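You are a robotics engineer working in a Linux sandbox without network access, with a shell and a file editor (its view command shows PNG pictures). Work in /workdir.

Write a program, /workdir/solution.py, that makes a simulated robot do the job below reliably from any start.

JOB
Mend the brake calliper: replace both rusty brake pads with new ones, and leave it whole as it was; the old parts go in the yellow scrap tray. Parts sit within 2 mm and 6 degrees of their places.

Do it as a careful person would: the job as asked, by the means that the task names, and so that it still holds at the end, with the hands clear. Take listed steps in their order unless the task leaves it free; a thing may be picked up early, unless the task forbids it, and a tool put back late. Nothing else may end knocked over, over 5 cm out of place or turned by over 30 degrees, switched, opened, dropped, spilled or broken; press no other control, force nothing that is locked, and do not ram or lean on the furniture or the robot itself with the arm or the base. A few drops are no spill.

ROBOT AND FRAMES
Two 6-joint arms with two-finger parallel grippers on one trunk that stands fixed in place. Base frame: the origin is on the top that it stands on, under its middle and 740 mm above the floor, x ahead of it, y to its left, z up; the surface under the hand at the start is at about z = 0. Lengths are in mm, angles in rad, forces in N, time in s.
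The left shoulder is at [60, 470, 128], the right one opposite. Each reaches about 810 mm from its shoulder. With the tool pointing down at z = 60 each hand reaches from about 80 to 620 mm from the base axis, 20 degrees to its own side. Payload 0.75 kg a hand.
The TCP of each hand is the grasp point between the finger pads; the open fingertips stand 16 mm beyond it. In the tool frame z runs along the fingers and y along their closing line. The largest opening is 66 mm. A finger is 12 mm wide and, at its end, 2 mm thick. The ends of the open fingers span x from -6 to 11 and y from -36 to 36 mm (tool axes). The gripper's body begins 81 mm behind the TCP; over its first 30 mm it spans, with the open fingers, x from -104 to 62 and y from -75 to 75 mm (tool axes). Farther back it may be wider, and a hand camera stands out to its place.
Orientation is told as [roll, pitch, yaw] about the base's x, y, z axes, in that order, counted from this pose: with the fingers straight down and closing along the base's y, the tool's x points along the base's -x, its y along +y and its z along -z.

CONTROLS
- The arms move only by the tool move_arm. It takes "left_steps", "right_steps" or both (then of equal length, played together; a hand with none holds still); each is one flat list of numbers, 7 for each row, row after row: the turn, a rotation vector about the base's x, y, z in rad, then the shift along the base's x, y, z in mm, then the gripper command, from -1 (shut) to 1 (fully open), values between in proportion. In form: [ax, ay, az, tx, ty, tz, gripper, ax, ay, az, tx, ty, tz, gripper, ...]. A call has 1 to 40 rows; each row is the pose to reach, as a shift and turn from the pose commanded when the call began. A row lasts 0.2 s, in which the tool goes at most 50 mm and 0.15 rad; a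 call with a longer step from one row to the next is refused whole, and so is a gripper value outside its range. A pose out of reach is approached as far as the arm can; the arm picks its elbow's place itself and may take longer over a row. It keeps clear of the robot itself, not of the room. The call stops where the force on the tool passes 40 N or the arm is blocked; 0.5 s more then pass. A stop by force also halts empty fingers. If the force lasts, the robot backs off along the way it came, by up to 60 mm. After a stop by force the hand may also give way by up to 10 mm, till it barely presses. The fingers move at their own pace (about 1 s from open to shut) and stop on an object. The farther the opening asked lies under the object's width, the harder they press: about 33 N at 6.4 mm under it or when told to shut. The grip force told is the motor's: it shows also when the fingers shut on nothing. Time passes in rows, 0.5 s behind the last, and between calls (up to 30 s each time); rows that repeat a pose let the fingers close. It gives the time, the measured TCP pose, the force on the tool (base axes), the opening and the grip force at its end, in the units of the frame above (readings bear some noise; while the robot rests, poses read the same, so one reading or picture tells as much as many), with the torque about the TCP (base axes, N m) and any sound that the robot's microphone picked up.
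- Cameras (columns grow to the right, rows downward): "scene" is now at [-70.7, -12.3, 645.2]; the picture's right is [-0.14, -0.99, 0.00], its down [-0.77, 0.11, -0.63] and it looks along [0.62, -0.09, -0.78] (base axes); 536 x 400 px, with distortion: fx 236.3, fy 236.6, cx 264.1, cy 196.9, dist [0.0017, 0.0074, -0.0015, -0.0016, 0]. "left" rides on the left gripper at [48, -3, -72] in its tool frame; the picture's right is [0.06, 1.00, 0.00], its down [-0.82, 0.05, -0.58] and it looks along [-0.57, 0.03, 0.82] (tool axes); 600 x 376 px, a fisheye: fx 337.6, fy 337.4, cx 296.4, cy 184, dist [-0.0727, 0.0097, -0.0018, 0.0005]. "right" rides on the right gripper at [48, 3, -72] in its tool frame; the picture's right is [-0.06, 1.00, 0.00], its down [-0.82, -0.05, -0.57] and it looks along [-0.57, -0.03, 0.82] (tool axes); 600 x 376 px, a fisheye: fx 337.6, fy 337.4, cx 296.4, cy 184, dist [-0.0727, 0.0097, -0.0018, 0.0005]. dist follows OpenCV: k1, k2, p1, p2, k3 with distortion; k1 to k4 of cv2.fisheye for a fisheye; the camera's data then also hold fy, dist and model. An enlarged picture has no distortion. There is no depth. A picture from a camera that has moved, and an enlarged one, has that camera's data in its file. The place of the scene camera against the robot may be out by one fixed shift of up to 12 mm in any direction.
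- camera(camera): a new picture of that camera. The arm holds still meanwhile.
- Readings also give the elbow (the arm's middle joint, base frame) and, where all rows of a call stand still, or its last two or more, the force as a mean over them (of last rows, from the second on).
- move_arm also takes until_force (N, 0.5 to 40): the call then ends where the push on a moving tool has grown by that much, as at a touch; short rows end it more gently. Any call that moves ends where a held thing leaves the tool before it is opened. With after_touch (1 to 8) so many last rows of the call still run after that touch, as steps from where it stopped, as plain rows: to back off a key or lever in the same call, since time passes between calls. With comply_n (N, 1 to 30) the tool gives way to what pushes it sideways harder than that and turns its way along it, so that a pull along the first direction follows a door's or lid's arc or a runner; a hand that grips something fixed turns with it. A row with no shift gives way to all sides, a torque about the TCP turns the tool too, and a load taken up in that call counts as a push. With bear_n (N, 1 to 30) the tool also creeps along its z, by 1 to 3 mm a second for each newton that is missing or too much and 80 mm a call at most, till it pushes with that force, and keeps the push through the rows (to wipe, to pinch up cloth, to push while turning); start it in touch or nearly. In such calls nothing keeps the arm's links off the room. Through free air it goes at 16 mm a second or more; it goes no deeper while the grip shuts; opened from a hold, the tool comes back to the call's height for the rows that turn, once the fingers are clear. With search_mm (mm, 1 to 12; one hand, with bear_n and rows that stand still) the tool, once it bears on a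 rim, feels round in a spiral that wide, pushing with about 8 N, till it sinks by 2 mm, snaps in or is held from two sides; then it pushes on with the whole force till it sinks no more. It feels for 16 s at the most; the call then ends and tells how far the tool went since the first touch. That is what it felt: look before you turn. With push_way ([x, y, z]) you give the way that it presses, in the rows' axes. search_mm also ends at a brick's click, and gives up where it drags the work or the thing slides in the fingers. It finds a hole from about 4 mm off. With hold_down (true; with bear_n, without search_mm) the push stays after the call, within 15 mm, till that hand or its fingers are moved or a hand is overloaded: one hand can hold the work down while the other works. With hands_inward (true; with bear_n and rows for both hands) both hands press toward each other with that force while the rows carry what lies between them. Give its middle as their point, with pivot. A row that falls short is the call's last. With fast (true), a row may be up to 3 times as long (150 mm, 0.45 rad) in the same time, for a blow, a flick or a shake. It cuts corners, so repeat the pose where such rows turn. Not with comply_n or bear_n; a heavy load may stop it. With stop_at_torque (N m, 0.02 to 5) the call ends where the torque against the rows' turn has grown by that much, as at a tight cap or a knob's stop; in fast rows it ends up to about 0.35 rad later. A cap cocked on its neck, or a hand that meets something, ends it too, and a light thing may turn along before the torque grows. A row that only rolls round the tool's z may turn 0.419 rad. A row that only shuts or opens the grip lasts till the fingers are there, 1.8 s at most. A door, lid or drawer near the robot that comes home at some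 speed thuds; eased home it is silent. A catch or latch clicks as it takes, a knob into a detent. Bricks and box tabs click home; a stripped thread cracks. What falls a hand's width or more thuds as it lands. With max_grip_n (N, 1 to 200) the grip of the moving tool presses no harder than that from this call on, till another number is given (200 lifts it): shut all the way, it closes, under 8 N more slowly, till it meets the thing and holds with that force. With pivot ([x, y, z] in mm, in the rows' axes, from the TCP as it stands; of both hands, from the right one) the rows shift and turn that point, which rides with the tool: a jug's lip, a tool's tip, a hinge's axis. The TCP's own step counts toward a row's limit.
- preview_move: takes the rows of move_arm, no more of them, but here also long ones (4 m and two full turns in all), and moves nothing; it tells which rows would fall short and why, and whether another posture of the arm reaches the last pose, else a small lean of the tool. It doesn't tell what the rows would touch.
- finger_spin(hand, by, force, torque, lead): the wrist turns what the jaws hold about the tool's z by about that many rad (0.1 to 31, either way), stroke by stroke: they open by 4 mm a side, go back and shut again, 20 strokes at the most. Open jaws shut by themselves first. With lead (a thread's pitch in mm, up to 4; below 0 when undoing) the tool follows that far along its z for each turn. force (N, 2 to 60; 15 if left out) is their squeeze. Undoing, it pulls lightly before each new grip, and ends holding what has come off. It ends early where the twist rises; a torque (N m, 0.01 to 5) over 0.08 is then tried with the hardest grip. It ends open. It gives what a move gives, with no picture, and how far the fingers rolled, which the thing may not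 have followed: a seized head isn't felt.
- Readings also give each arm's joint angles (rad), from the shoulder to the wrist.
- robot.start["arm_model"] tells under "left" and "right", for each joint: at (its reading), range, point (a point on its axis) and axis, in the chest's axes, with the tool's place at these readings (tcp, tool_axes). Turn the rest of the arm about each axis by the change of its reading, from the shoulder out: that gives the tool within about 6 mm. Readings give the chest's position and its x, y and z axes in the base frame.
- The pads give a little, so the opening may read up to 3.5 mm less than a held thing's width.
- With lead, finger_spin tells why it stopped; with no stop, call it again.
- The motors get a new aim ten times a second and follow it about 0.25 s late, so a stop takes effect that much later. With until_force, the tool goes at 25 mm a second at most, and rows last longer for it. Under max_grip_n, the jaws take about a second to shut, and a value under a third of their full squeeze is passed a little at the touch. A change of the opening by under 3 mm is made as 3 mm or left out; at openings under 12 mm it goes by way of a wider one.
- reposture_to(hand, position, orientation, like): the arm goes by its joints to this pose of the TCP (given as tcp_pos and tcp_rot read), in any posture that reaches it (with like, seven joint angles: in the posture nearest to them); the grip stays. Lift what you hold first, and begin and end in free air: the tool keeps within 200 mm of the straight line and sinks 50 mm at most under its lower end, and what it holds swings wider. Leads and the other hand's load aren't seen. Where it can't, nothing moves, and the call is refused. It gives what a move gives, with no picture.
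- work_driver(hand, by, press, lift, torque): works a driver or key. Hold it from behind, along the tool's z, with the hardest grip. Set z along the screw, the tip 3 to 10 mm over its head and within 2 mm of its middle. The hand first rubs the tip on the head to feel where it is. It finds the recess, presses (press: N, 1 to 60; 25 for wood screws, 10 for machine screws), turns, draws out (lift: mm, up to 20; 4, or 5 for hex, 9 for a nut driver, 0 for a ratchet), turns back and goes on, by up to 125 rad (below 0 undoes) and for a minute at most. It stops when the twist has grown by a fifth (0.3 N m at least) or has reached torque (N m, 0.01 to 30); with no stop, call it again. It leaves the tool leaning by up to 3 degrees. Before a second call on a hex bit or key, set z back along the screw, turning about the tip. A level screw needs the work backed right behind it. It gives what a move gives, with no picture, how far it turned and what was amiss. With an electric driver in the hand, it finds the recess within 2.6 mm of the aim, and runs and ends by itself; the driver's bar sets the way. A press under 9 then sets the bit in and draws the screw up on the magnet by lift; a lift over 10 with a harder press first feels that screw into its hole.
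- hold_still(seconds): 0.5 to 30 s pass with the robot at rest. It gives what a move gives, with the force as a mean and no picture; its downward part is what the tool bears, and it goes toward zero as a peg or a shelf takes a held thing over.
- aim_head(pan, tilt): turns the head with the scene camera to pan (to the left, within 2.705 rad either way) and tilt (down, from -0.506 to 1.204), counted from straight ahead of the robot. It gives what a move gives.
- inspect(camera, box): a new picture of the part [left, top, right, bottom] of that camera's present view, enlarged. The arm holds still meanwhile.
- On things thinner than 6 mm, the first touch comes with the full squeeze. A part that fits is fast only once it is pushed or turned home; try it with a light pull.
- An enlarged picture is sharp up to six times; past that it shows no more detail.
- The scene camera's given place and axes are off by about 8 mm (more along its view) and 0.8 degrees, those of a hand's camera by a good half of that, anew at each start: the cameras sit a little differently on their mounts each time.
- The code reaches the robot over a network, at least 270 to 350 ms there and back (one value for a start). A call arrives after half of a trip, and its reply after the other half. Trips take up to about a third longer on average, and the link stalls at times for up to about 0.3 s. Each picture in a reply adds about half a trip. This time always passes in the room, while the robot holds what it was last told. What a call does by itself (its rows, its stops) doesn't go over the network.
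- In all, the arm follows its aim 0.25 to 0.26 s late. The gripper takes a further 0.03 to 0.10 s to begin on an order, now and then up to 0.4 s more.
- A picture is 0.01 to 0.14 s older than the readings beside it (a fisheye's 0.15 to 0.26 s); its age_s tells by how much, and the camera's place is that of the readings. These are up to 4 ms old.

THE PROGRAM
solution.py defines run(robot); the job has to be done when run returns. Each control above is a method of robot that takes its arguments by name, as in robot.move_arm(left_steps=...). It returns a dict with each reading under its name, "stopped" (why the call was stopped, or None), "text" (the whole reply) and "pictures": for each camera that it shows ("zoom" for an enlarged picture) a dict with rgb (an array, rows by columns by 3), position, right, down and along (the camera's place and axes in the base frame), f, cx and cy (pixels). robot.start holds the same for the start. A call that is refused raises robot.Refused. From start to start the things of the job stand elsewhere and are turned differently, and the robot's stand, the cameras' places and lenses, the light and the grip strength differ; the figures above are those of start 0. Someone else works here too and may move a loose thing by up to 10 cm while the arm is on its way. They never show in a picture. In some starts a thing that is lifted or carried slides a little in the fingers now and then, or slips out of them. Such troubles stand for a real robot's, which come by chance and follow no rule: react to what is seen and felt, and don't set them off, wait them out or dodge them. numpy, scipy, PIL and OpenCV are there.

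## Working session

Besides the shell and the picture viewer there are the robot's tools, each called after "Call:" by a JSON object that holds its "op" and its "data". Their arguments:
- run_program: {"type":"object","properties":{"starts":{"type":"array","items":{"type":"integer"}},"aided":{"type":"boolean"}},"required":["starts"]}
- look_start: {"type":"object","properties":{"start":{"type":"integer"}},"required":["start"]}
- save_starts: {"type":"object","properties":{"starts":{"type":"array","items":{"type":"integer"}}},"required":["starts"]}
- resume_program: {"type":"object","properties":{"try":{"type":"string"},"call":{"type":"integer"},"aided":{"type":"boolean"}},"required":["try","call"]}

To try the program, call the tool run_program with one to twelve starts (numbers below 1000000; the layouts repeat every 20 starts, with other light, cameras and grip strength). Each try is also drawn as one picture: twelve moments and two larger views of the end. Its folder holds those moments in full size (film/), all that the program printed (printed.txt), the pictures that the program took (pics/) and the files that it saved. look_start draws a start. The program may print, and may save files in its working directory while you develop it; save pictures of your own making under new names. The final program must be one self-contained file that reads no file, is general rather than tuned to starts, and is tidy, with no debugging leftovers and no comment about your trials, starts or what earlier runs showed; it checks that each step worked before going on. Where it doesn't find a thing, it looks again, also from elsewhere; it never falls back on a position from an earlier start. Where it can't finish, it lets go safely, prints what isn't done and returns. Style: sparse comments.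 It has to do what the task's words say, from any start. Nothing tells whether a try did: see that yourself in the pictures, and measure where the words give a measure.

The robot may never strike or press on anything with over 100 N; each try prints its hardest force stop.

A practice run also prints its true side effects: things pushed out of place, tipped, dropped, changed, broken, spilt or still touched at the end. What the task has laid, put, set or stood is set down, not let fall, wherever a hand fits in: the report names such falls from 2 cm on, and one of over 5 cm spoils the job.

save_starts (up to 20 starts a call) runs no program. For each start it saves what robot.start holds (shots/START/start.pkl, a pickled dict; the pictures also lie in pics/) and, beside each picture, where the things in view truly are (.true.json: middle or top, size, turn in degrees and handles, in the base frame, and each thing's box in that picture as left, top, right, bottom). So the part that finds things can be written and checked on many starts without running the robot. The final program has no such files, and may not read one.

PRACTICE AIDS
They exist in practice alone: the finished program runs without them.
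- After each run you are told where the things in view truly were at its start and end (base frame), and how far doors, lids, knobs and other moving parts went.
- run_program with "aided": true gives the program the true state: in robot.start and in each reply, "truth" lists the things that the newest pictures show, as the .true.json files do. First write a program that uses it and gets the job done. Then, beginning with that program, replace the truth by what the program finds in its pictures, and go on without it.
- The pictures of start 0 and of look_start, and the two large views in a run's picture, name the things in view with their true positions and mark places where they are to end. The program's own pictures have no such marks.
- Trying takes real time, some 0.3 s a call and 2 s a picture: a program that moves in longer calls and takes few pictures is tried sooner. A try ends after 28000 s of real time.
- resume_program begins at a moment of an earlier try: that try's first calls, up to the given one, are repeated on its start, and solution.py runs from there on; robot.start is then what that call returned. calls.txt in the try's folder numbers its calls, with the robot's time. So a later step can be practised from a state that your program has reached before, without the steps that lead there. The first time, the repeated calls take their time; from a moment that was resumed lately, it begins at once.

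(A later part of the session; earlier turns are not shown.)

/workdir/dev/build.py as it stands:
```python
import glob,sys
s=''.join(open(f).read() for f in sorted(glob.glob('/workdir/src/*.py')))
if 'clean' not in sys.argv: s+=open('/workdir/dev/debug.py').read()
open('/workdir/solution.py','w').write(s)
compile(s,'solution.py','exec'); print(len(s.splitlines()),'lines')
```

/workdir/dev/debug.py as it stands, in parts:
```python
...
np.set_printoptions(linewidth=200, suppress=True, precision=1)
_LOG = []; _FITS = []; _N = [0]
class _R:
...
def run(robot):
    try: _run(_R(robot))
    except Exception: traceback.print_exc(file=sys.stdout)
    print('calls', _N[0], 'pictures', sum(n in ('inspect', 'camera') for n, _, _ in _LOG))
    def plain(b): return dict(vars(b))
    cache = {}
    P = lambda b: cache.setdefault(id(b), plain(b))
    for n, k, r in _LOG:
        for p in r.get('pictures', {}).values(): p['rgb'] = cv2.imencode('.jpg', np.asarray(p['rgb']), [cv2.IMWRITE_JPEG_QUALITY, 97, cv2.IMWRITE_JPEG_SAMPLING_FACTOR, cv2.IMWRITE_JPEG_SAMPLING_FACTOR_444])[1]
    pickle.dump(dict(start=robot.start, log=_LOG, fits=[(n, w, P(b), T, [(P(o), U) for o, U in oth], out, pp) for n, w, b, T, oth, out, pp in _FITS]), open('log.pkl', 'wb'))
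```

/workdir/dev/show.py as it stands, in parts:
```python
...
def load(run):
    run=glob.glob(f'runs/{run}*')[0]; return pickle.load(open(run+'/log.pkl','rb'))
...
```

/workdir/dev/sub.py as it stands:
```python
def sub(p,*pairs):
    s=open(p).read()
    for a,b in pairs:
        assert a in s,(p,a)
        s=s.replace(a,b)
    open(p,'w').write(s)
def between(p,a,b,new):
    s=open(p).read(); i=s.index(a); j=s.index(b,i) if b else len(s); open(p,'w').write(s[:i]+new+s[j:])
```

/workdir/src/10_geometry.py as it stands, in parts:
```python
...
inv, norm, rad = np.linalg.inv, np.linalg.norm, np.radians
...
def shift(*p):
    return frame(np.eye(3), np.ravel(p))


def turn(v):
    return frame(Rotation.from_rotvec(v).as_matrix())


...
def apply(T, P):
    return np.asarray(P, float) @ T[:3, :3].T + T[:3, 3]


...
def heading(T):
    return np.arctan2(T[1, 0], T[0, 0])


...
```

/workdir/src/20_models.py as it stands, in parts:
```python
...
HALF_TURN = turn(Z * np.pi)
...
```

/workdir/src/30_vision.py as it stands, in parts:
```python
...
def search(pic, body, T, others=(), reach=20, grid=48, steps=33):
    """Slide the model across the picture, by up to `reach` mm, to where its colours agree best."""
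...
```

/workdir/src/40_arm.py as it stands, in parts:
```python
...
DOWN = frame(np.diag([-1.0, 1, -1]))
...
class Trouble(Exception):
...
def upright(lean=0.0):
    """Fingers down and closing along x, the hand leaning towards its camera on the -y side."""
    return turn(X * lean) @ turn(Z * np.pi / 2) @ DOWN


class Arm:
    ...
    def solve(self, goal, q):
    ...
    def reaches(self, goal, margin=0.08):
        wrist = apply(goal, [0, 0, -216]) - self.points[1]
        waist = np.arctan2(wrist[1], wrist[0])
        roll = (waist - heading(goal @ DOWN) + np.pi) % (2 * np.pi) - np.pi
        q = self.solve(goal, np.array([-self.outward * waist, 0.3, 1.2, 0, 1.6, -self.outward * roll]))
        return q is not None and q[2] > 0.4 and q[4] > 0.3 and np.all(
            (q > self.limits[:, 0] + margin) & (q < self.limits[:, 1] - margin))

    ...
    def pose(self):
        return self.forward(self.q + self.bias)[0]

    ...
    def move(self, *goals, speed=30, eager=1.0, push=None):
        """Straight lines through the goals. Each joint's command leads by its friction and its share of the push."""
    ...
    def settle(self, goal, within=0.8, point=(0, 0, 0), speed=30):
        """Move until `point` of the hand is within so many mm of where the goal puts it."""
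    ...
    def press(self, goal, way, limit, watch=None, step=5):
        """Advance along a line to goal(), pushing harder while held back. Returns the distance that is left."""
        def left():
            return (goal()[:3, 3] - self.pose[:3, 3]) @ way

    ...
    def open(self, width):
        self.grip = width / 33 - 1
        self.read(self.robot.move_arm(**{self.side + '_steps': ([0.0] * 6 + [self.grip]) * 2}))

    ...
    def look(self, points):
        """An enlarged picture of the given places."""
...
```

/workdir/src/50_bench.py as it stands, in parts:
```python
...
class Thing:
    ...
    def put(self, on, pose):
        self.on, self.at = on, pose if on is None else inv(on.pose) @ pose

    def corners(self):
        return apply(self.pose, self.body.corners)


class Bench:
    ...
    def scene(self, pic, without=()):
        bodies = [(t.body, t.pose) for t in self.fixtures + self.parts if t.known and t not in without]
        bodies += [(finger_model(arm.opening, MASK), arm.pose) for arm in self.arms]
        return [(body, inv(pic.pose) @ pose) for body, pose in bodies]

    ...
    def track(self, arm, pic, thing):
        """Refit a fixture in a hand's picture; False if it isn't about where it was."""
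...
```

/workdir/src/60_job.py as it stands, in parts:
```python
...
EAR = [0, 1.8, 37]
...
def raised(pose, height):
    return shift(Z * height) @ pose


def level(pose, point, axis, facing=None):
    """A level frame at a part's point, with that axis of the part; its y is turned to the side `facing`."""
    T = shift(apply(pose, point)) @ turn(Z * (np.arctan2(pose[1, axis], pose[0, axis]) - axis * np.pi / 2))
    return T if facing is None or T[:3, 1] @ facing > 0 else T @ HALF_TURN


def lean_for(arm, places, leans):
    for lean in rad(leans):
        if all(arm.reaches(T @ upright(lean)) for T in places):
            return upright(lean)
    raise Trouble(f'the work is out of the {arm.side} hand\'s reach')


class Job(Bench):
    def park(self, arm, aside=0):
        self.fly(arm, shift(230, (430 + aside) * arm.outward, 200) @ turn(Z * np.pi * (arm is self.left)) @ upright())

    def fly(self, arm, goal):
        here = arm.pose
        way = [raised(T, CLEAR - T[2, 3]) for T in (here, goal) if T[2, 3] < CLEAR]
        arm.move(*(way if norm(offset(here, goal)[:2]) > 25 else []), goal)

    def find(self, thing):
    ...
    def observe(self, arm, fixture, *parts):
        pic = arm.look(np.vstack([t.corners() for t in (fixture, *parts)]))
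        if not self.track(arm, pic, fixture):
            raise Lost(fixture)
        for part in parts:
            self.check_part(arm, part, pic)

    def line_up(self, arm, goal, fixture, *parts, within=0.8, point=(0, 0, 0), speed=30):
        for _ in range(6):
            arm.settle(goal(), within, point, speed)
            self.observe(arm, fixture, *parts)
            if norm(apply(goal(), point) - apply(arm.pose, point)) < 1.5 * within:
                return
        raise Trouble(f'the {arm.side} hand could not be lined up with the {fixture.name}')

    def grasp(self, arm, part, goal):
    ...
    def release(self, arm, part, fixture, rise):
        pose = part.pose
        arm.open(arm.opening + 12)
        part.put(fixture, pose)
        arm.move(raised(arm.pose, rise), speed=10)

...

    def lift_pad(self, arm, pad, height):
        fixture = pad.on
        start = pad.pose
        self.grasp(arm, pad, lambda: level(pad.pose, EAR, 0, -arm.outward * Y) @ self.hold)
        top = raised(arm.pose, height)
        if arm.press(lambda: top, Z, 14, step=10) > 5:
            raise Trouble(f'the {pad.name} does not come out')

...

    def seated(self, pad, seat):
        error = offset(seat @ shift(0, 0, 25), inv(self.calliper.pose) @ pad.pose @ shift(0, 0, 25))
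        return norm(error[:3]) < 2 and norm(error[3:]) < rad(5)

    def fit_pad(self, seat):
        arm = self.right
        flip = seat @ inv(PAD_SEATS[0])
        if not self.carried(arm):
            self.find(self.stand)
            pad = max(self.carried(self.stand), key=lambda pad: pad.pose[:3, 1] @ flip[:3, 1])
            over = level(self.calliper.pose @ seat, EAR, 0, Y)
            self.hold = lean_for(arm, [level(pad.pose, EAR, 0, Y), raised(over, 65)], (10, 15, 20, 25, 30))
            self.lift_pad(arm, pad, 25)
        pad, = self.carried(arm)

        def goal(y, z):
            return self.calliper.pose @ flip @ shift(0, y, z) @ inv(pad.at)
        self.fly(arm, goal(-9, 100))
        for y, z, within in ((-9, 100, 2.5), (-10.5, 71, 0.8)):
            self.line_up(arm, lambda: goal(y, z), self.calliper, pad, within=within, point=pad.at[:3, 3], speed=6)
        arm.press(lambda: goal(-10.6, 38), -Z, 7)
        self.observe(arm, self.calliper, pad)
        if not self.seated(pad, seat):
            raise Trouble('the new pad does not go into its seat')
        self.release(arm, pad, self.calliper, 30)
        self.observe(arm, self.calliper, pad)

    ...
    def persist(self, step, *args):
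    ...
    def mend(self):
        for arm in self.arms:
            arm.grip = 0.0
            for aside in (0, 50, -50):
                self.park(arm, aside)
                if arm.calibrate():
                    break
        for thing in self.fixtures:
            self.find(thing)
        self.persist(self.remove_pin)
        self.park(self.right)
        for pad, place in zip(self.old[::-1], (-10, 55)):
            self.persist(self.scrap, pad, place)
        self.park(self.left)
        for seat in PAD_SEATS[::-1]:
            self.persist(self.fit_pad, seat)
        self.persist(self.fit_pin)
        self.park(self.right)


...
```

```bash
cd /workdir && cat > dev/log.py <<'E'
"""log.py run a b: moves and readings"""
import sys,pickle,glob,numpy as np
np.set_printoptions(linewidth=200,suppress=True,precision=1)
D=pickle.load(open(glob.glob(f'runs/{sys.argv[1]}*')[0]+'/log.pkl','rb'))
for n in range(int(sys.argv[2]),int(sys.argv[3])+1):
    name,k,r=D['log'][n-1]
    if name=='move_arm':
        s='left' if 'left_steps' in k else 'right'
        rows=np.reshape(k[s+'_steps'],(-1,7))
        print(n,s[0],len(rows),'cmd',rows[-1,3:6],np.degrees(rows[-1,:3]),round(rows[-1,6],2),'tcp',r[s+'_tcp_pos'],'F',r[s+'_wrist_force'],'M',r[s+'_moment'],'w',r[s+'_grip_width'],'t',r['time'],r.get('heard',''),r['stopped'] or '')
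    else: print(n,name,{a:b for a,b in k.items()},r.get('heard',''))
E
python3 dev/log.py 011_start9 104 117; python3 dev/show.py 011_start9 3 0.7 105,107,115
```

```text
104 l 8 cmd [-24.4 197.9 -42. ] [-0.8  1.3  0. ] -1.0 tcp [224.7, 280.6, 127.3] F [-0.7, -1.6, 2.4] M [0.08, 0.03, 0.04] w 19.6 t 145.9  
105 inspect {'camera': 'left', 'box': [136, 0, 465, 328]} 
106 l 8 cmd [  4.2 -33.8 -52.7] [40.1 -1.7 -0.6] -1.0 tcp [228.1, 250.3, 70.3] F [-2.5, 5.6, -1.5] M [-0.15, 0.03, -0.07] w 19.6 t 149.1  
107 inspect {'camera': 'left', 'box': [111, 0, 460, 348]} 
108 l 3 cmd [ -3.    7.5 -25.1] [4.5 0.3 0.4] -1.0 tcp [228.1, 253.4, 54.2] F [-4.3, 11.7, 19.2] M [-3.61, -0.38, -0.65] w 19.6 t 151.3  
109 hold_still {'seconds': 1} 
110 l 13 cmd [  2.7  -4.6 106.2] [-1.7 -0.7 -0.4] -1.0 tcp [228.7, 252.0, 145.7] F [0.5, 0.8, -5.4] M [-0.15, -0.09, 0.05] w 19.6 t 156.7  
111 hold_still {'seconds': 1} 
112 l 8 cmd [ -3.4  37.9 -26.4] [-39.6   1.2   0.5] -1.0 tcp [225.5, 286.7, 126.6] F [2.8, -4.4, -0.7] M [0.09, 0.04, 0.06] w 19.6 t 161.0  
113 inspect {'camera': 'left', 'box': [139, 0, 454, 315]} 
114 l 8 cmd [  3.5 -36.9 -54.3] [40.6 -0.8 -1. ] -1.0 tcp [228.2, 254.2, 72.1] F [-3.3, 5.1, -1.2] M [-0.14, 0.08, -0.07] w 19.6 t 164.4  
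115 inspect {'camera': 'left', 'box': [114, 0, 457, 343]} 
116 l 4 cmd [ -3.2   3.9 -26.7] [0.8 0.2 0.6] -1.0 tcp [228.2, 254.1, 55.9] F [-5.9, 13.7, 21.7] M [-3.99, -0.45, -0.94] w 19.6 t 166.8  
117 hold_still {'seconds': 1} 
```

View /tmp/m.png

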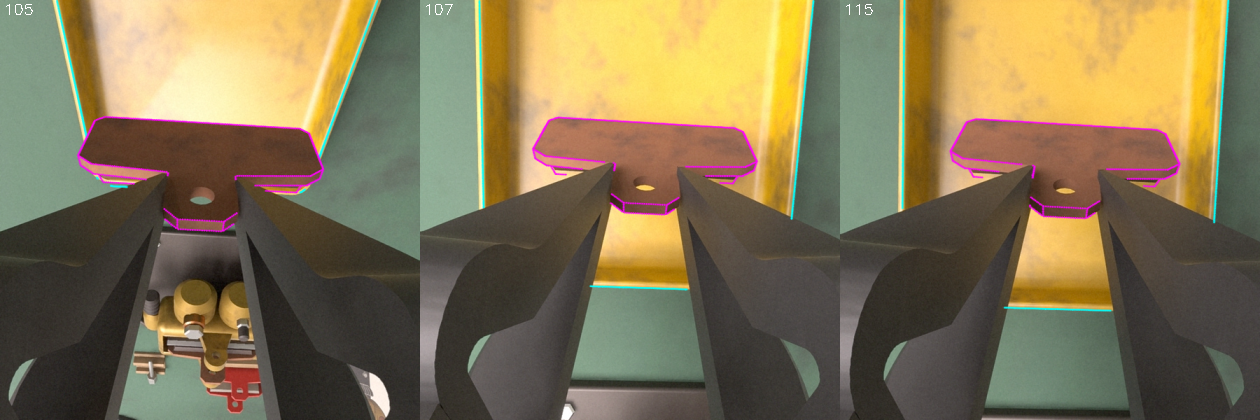

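```bash
cd /workdir && ls runs/011_start9/film runs/011_start9/pics | head -40; sed -n 105,112p runs/011_start9/calls.txt | cut -c1-200
```

```text
runs/011_start9/film:
00_0s.png
01_14s.png
02_27s.png
03_45s.png
04_62s.png
05_80s.png
06_91s.png
07_112s.png
08_132s.png
09_159s.png
10_192s.png
11_220s.png

runs/011_start9/pics:
000_left.json
000_left.png
000_right.json
000_right.png
000_scene.json
000_scene.png
002_zoom.json
002_zoom.png
005_zoom.json
005_zoom.png
006_scene.json
006_scene.png
007_zoom.json
007_zoom.png
008_scene.json
008_scene.png
009_zoom.json
009_zoom.png
010_scene.json
010_scene.png
011_zoom.json
011_zoom.png
012_scene.json
012_scene.png
013_zoom.json
105 146.3 s inspect
106 149.1 s move_arm
107 149.5 s inspect
108 151.3 s move_arm
109 153.3 s hold_still
110 156.7 s move_arm
111 158.6 s hold_still
112 161.0 s move_arm
```

View /workdir/runs/011_start9/film.png

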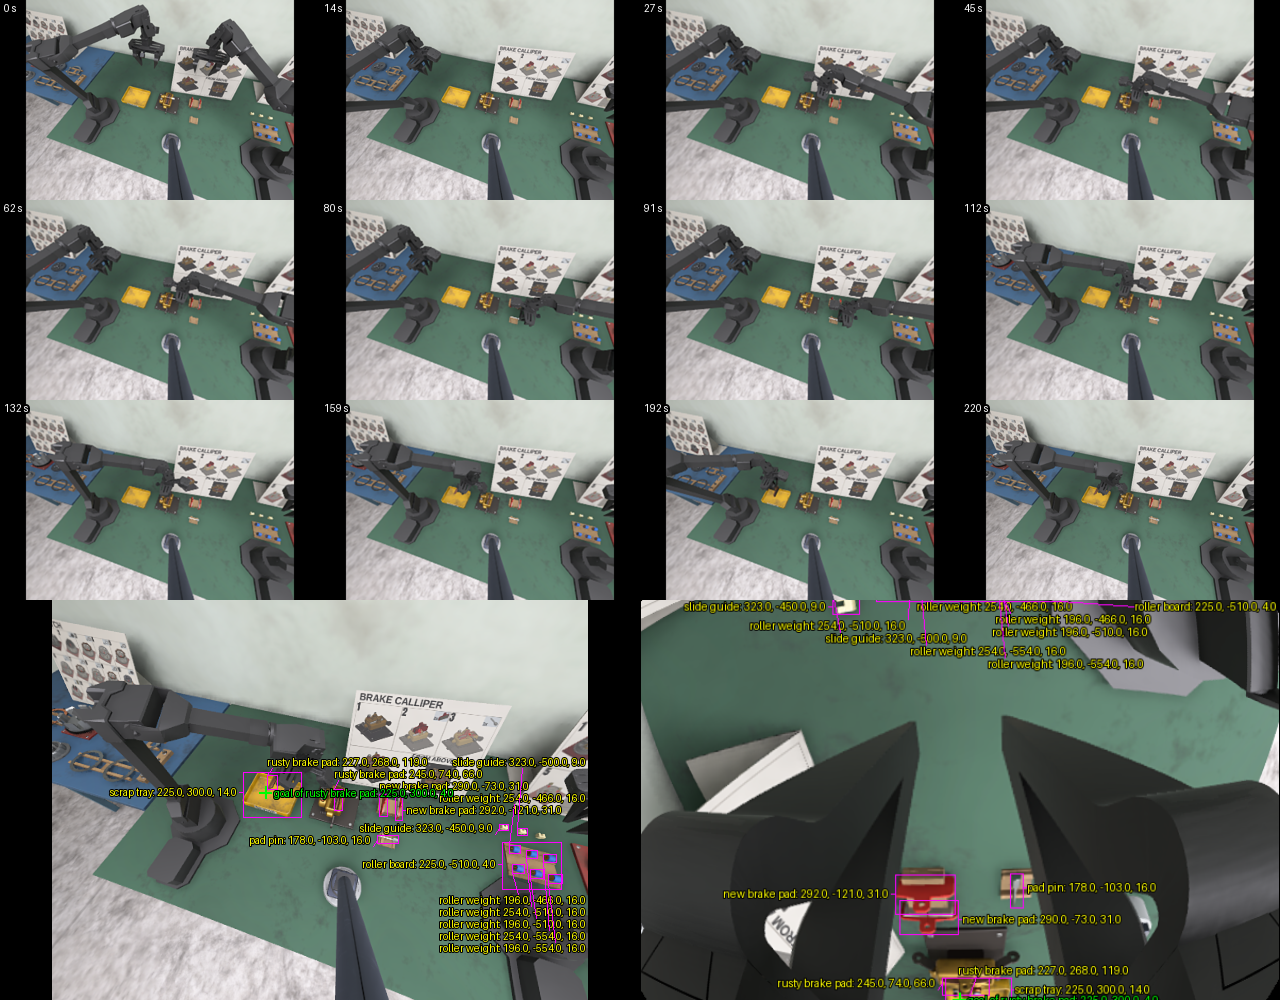

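```bash
cd /workdir && awk '/== fit_pad/{f=1} f' runs/011_start11/printed.txt | head -40; echo; awk '/== scrap/{f++} f>=2' runs/011_start16/printed.txt | grep -v push | head -40; cat dev/S.py
```

```text
== fit_pad 158
 160 r pad stand True 0.05 0.84 tip [ -2.2 -27.2  88.6] F [ 0.2 -0.4  2.2] w 32.8
   160 new pad True 0.82 at [  0.1 -29.1   5.9] [-2.3 -0.2  0. ]
 166 r pad stand True 0.94 tip [  0.9 -25.9  63.9] F [ 0.   0.1 -4.9] w 32.8
   166 new pad True 0.95 at [  0.  -29.1   5.9] [-2.3 -0.2  0. ]
 170 r pad stand True 0.93 tip [  0.1 -25.8  42.5] F [-4.8 -3.5  0.2] w 32.8
   170 new pad True 0.95 at [  0.1 -29.1   6. ] [-2.4 -0.3  0. ]
 172 r pad stand True 0.95 tip [ -0.3 -25.9  42.5] F [-1.8 -0.9  2.3] w 19.6
   172 new pad True 0.94 at [ -1.  -29.3   5.9] [-2.3 -0.2 -0. ] in hand [  0.7  -3.  -36.6] [  -0.3  -12.1 -179.6]
     173 push [0. 0. 0.] went [-0.6 -0.9  6.6] err [-0.6 -0.9 -3.4] F [-0.3 -0.2 -5.1] w 19.6
     174 push [0.  0.  2.7] went [1.1 1.2 9.7] err [ 0.6  0.3 -0.3] F [ 0.4 -0.7 -5.5] w 19.6
     175 push [0. 0. 3.] went [-0.5  0.5 10.2] err [0.1 0.8 0.2] F [-0.3 -0.3 -5. ] w 19.6
     176 push [0. 0. 0.] went [ 0.5 -0.1  0.5] err [ 0.5 -0.1  0.5] F [ 2.7  2.6 -2. ] w 19.6
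   TROUBLE 176 the right hand cannot reach [353.  36. 140.]
== recover 176
== fit_pad 179
   TROUBLE 179 the right hand cannot reach [353.  36. 140.]
== recover 179
== fit_pad 182
   TROUBLE 182 the right hand cannot reach [353.  36. 140.]
== recover 182
== fit_pad 184
   TROUBLE 184 the right hand cannot reach [353.  36. 140.]
== recover 184
== fit_pad 186
   TROUBLE 186 the right hand cannot reach [353.  36. 140.]
== recover 186
Not done: the right hand cannot reach [353.  36. 140.]
calls 188 pictures 60

== scrap 111
 113 l calliper True 0.64 tip [ -0.5 -11.1 132.3] F [-0.6 -4.9  1.4] w 31.6
   113 rusty pad True 0.63 at [ -0.1 -10.7  40.4] [-1.4  0.  -0. ]
 117 l calliper True 0.62 tip [-0.1 -8.3 97.6] F [-2.   7.7 -2.5] w 31.6
   117 rusty pad True 0.83 at [  0.  -10.7  40.2] [-1.2  0.   0.1]
 126 l calliper True 0.56 0.56 tip [ 0.2 -9.1 76.1] F [  2.9 -13.9  -0.9] w 31.6
   126 rusty pad True 0.79 at [ -0.1 -10.6  40.4] [-1.3  0.1 -0. ]
 130 l calliper True 0.54 0.54 tip [-0.5 -8.  77.4] F [ 1.1 -5.9 -1.8] w 31.6
   130 rusty pad True 0.78 at [ -0.  -10.8  40.3] [-1.3  0.1 -0.1]
 132 l calliper True 0.55 0.55 tip [-0.4 -8.8 78.7] F [ 1.7 -9.   0.2] w 19.4
   132 rusty pad True 0.82 at [ -0.5 -10.9  40.1] [-1.2 -0.1  0. ] in hand [  0.2  -4.8 -38.4] [   0.3  -14.3 -179.4]
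 140 l calliper True 0.67 tip [ -0.7  -9.2 138.8] F [-1.   2.  -3.3] w 19.4
   140 rusty pad True 0.74 at [ -0.  -10.2 100.1] [-0.  -0.3  0. ] in hand [ -0.5  -5.8 -38.3] [  -0.2  -15.8 -179.2]
 143 l scrap tray True 0.66 tip [  0.6 -57.3 113. ] F [-1.3 -1.6  2.4] w 19.4
   143 rusty pad True 0.57 0.57 0.57 0.58 0.57 at [  0.6 -55.8  73.8] [   0.     1.3 -179.7] in hand [  0.   -5.9 -38.8] [   0.   -15.8 -179.2]
 145 l scrap tray True 0.81 tip [ -0.2 -25.9  62. ] F [ 0.1  7.4 -1.3] w 19.4
   145 rusty pad True 0.83 at [ -0.3 -50.   31.8] [ -0.7  61.3 168. ] in hand [ -0.1  -5.8 -38.3] [  -0.1  -15.9 -179.2]
 149 l scrap tray True 0.73 tip [ -1.4 -29.5  88.6] F [-0.2  0.7 -4.1] w 31.4
   149 rusty pad False 0.30 0.47 at [  0.  -55.    3.9] [ -0.  127.2 127.3]
   TROUBLE 149 the rusty pad is not where it was
== recover 149
== scrap 152
 166 l scrap tray True 0.74 tip [ 12.4 -54.1 143.6] F [ 2.2 -0.8  3.1] w 31.4
   166 rusty pad False 0.31 0.41 at [  0.  -55.    3.9] [ -0.  127.2 127.3]
   TROUBLE 166 the rusty pad is not where it was
== recover 166
== scrap 168
 182 l scrap tray True 0.78 tip [ 19.3 -55.8 139.2] F [-1.  -0.9  4. ] w 31.4
   182 rusty pad False 0.32 0.40 at [  0.  -55.    3.9] [ -0.  127.2 127.3]
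   TROUBLE 182 the rusty pad is not where it was
== recover 182
== scrap 185
 199 l scrap tray True 0.78 tip [ 19.  -58.  141.4] F [ 2.3 -5.1 -2.8] w 31.4
   199 rusty pad False 0.33 0.40 at [  0.  -55.    3.9] [ -0.  127.2 127.3]
   TROUBLE 199 the rusty pad is not where it was
== recover 199
== scrap 201
 215 l scrap tray True 0.79 tip [ 18.9 -58.  141.8] F [ 0.9 -0.3  4.9] w 31.4
   215 rusty pad False 0.32 0.40 at [  0.  -55.    3.9] [ -0.  127.2 127.3]
   TROUBLE 215 the rusty pad is not where it was
import glob,pickle,json,sys,time
for _f in sorted(glob.glob('/workdir/src/*.py')): exec(compile(open(_f).read(),_f,'exec'))
np.set_printoptions(linewidth=200,suppress=True,precision=2)
def loadpic(run,n,kind='zoom'):
    j=json.load(open(f'runs/{run}/pics/{n:03d}_{kind}.json'))
    p={k:(np.array(v,float) if isinstance(v,list) else v) for k,v in j.items()}
    p['rgb']=cv2.imread(f'runs/{run}/pics/{n:03d}_{kind}.png')[...,::-1].copy()
    return p
def draw(pic,scene,scale=1,bodies=None,gamma=1):
    im=cv2.resize((255*(pic.rgb/255.)**gamma).astype(np.uint8),None,fx=scale,fy=scale,interpolation=cv2.INTER_CUBIC)
    for k,(b,T) in enumerate(scene):
        if bodies is not None and k not in bodies: continue
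        P=outline(b,T,scene[:k]+scene[k+1:],2500)[0]
        for u,v in (pic.project(apply(T,P))+0.5)*scale-0.5:
            if 0<=u<im.shape[1]-1 and 0<=v<im.shape[0]-1: im[int(round(v)),int(round(u))]=[(0,255,255),(255,0,255),(255,255,0),(0,255,0)][k%4]
    return im
def tile(ims,cols,out='/tmp/m.png'):
    h=max(i.shape[0] for i in ims);w=max(i.shape[1] for i in ims)
    W=np.zeros((h*((len(ims)+cols-1)//cols),w*cols,3),np.uint8)
    for k,i in enumerate(ims): W[(k//cols)*h:(k//cols)*h+i.shape[0],(k%cols)*w:(k%cols)*w+i.shape[1]]=i
    cv2.imwrite(out,W[...,::-1])
def tcp(r,h): return frame(Rotation.from_euler('xyz',r[h+'_tcp_rot']).as_matrix()@np.diag([-1.,1,-1]),r[h+'_tcp_pos'])
```

```bash
cd /workdir && cat dev/sub.py && python3 - <<'E'
import sys; sys.path.insert(0,'dev')
from sub import *
p='src/60_job.py'
between(p,'def lean_for','class Job','''def lean_for(arm, places, leans):
    for lean in rad(leans):
        if all(arm.reaches(T @ upright(lean + error)) for T in places for error in (-0.07, 0.07)):
            return upright(lean)
    raise Trouble(f'the work is out of the {arm.side} hand\\'s reach')


''')
between(p,'    def lift_pad','    def seated','''    def lift_pad(self, arm, pad, height, *places):
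        def ear():
            return level(pad.pose, EAR, 0, -arm.outward * Y)
        hold = lean_for(arm, [ear(), raised(ear(), 65), *places], (10, 15, 20, 25, 30))
        self.grasp(arm, pad, lambda: ear() @ hold)
        top = raised(arm.pose, height)
        if arm.press(lambda: top, Z, 14, step=10) > 5:
            raise Trouble(f'the {pad.name} does not come out')

    def scrap(self, pad, place):
        arm, tray = self.left, self.tray
        if pad.on is tray:
            return
        self.find(tray)
        if pad.on is self.calliper:
            self.lift_pad(arm, pad, 56)
            self.observe(arm, self.calliper, pad)
        back = np.eye(4) if (upright() @ pad.at)[1, 1] < 0 else HALF_TURN

        def leaning(height, tilt):
            T = level(tray.pose, [0, 0, 0], 0, Y) @ shift(0, place, 0) @ turn(X * -tilt) @ back
            return raised(T, 3.5 + height - min(apply(T, points)[:, 2].min() for points, _ in pad.body.shape))

        def goal(height, tilt):
            return leaning(height, tilt) @ inv(pad.at)
        tilt = next((t for t in (0.6, 0.45, 0.3) if arm.reaches(goal(0, t), 0.15)), -0.3)
        self.fly(arm, goal(70, 0))
        self.line_up(arm, lambda: goal(70, 0), tray, pad, within=8)
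        self.line_up(arm, lambda: goal(25, 0), tray, pad, within=4)
        arm.move(goal(12, tilt), speed=10)
        arm.settle(goal(6, tilt), 2, speed=8)
        arm.press(lambda: goal(0, tilt), -Z, 2, step=3)
        above, lying = goal(50, 0), leaning(0, np.pi / 2 * np.sign(tilt))
        self.release(arm, pad, tray, 20)
        arm.move(above)
        pad.put(tray, lying)
        pic = arm.look(tray.corners())
        self.track(arm, pic, tray)
        print('   in tray?', search(pic, pad.body, inv(pic.pose) @ pad.pose, self.scene(pic, [pad, tray]), 20)[1])

''')
sub(p,("""            self.hold = lean_for(arm, [level(pad.pose, EAR, 0, Y), raised(over, 65)], (10, 15, 20, 25, 30))
            self.lift_pad(arm, pad, 25)""","""            self.lift_pad(arm, pad, 25, raised(over, 65))"""),("(-10, 55)","(15, -50)"))
p='dev/debug.py'
sub(p,("_LOG = []; _FITS","""import builtins, io
_TXT = io.StringIO()
def print(*a, **k):
    builtins.print(*a, file=_TXT)
    if str(a[0]).strip().startswith(('TROUBLE', 'STOPPED', 'Not done', 'calls', 'Done', '!!')): builtins.print(*a)
_LOG = []; _FITS"""),
("    def plain(b)","    open('log.txt', 'w').write(_TXT.getvalue())\n    def plain(b)"),
("traceback.print_exc(file=sys.stdout)","print('!!', traceback.format_exc())"))
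E
python3 dev/build.py
cat > dev/t20.py <<'E'
from S import *
D=pickle.load(open('runs/011_start9/log.pkl','rb'))
class R: start=D['start']
for p in R.start['pictures'].values(): pass
J=Job(R)
for cx,cy in [(245,-70),(295,-20),(295,30),(145,-70),(245,30),(195,-70),(245,80),(345,30),(345,-70),(245,-20)]:
    out=[]
    for place in (15,-50):
        for t in (0.6,0.45,0.3,0,-0.3):
            g=shift(cx-20,cy+220+place,4)@turn(X*-t)@shift(0,0,37)@HALF_TURN@upright(rad(10))
            out.append(int(J.left.reaches(g,0.15)))
    l=[];
    for arm,f in ((J.left,HALF_TURN),(J.right,np.eye(4))):
      for lean in (10,15,20,25,30):
        if all(arm.reaches(shift(cx,cy+s*9,z)@f@upright(rad(lean+e))) for z in (77,142) for s in (-1,1) for e in (-4,4)): l.append(lean);break
      else: l.append(None)
    print(cx,cy,out,l)
E
python3 dev/t20.py
```

```text
def sub(p,*pairs):
    s=open(p).read()
    for a,b in pairs:
        assert a in s,(p,a)
        s=s.replace(a,b)
    open(p,'w').write(s)
def between(p,a,b,new):
    s=open(p).read(); i=s.index(a); j=s.index(b,i) if b else len(s); open(p,'w').write(s[:i]+new+s[j:])
1091 lines
245 -70 [1, 1, 1, 1, 1, 1, 1, 1, 1, 1] [15, 10]
295 -20 [1, 1, 1, 1, 1, 1, 1, 1, 1, 1] [10, 10]
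295 30 [1, 1, 1, 1, 1, 1, 1, 1, 1, 1] [10, 10]
145 -70 [1, 0, 1, 1, 1, 0, 0, 1, 1, 1] [10, 10]
245 30 [1, 1, 1, 1, 1, 1, 1, 1, 1, 1] [10, 10]
195 -70 [1, 1, 1, 1, 1, 1, 1, 1, 1, 1] [10, 10]
245 80 [1, 1, 1, 1, 1, 1, 1, 1, 1, 1] [10, 15]
345 30 [1, 1, 1, 1, 1, 1, 1, 1, 1, 1] [10, 15]
345 -70 [1, 1, 1, 1, 1, 1, 1, 1, 1, 1] [25, 10]
245 -20 [1, 1, 1, 1, 1, 1, 1, 1, 1, 1] [10, 10]
```

```bash
cd /workdir && cat > dev/t21.py <<'E'
from S import *
D=pickle.load(open('runs/011_start9/log.pkl','rb'))
class R: start=D['start']
J=Job(R); s=J.left
print(s.limits.T, s.zero); print(s.points); print(s.axes)
cx,cy=145,-70
for place in (15,-50):
  for t in (0.7,0.6,0.45,0.3,0,-0.3):
    goal=shift(cx-20,cy+220+place,4)@turn(X*-t)@shift(0,0,37)@HALF_TURN@upright(rad(10))
    wrist = apply(goal, [0, 0, -216]) - s.points[1]
    waist = np.arctan2(wrist[1], wrist[0])
    roll = (waist - heading(goal @ DOWN) + np.pi) % (2 * np.pi) - np.pi
    q0=np.array([-s.outward * waist, 0.3, 1.2, 0, 1.6, -s.outward * roll])
    print(place,t,q0,s.solve(goal,q0))
E
python3 dev/t21.py
```

```text
[[-3.05 -1.82  0.03 -3.05 -1.83 -3.05]
 [ 3.05  1.22  3.11  3.05  2.2   3.05]] [ 0.86 -0.03  1.43  0.    1.76  0.85]
[[ 59.8 470.   79.9]
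 [ 59.8 470.  127.9]
 [ 93.8 430.7 429.3]
 [222.9 281.7 462.8]
 [287.5 207.2 479.5]
 [286.  208.8 374.7]]
[[ 0.    0.   -1.  ]
 [ 0.76  0.65  0.  ]
 [ 0.76  0.65  0.  ]
 [-0.65  0.75 -0.17]
 [ 0.76  0.65 -0.  ]
 [ 0.01 -0.02  1.  ]]
15 0.7 [ 1.06  0.3   1.2   0.    1.6  -0.51] [ 1.07 -0.25  2.86  2.18  0.47 -2.58]
15 0.6 [ 1.12  0.3   1.2   0.    1.6  -0.46] [ 1.12 -0.29  2.79  1.83  0.32 -2.18]
15 0.45 [ 1.19  0.3   1.2   0.    1.6  -0.38] [ 1.2  -0.29  2.67  0.92  0.27 -1.21]
15 0.3 [ 1.25  0.3   1.2   0.    1.6  -0.32] [ 1.25 -0.24  2.54  0.37  0.41 -0.62]
15 0 [ 1.33  0.3   1.2   0.    1.6  -0.24] [ 1.33 -0.07  2.28  0.06  0.77 -0.28]
15 -0.3 [ 1.38  0.3   1.2   0.    1.6  -0.19] [ 1.38  0.14  2.01 -0.03  1.12 -0.17]
-50 0.7 [ 1.22  0.3   1.2   0.    1.6  -0.35] [ 1.23 -0.06  2.67  2.42  0.4  -2.68]
-50 0.6 [ 1.25  0.3   1.2   0.    1.6  -0.32] [ 1.26 -0.09  2.59  2.03  0.24 -2.27]
-50 0.45 [ 1.29  0.3   1.2   0.    1.6  -0.28] [ 1.3  -0.09  2.47  0.81  0.22 -1.02]
-50 0.3 [ 1.33  0.3   1.2   0.    1.6  -0.25] [ 1.33 -0.05  2.34  0.28  0.4  -0.48]
-50 0 [ 1.38  0.3   1.2   0.    1.6  -0.19] [ 1.38  0.11  2.05  0.05  0.82 -0.22]
-50 -0.3 [ 1.41  0.3   1.2   0.    1.6  -0.16] [ 1.41  0.32  1.74 -0.02  1.21 -0.15]
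```

```bash
cd /workdir && python3 - <<'E'
import sys; sys.path.insert(0,'dev')
from sub import *
p='src/60_job.py'
between(p,'    def scrap','    def seated','''    def scrap(self, pad):
        arm, tray = self.left, self.tray
        if pad.on is tray:
            return
        self.find(tray)
        if pad.on is self.calliper:
            self.lift_pad(arm, pad, 56)
            self.observe(arm, self.calliper, pad)
        facing = pad.pose[:3, 1]

        def leaning(height, tilt):
            return level(tray.pose, [0, 0, 3.5 + height], 0, facing) @ shift(0, -10, 0) @ turn(X * tilt)

        def goal(height, tilt):
            return leaning(height, tilt) @ inv(pad.at)
        tilt = next((t for t in (0.35, 0.2) if arm.reaches(goal(0, t))), 0.05)
        self.fly(arm, goal(70, 0))
        self.line_up(arm, lambda: goal(70, 0), tray, pad, within=8)
        self.line_up(arm, lambda: goal(15, tilt), tray, pad, within=3, speed=15)
        arm.press(lambda: goal(0, tilt), -Z, 2, step=4)
        self.release(arm, pad, tray, 50)
        pad.put(tray, leaning(0, np.pi / 2))
        pic = arm.look(tray.corners())
        self.track(arm, pic, tray)
        print('!! in tray?', tilt, search(pic, pad.body, inv(pic.pose) @ pad.pose, self.scene(pic, [pad, tray]), 20)[1])

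''')
sub(p,("""        for pad, place in zip(self.old[::-1], (15, -50)):
            self.persist(self.scrap, pad, place)""","""        for pad in self.old[::-1]:
            self.persist(self.scrap, pad)"""))
sub('src/40_arm.py',("q[2] > 0.4 and q[4] > 0.3 and np.all(","q[2] > 0.4 and abs(q[3]) < 1.5 and q[4] > 0.35 and np.all("))
E
python3 dev/build.py
```

```text
1086 lines
```

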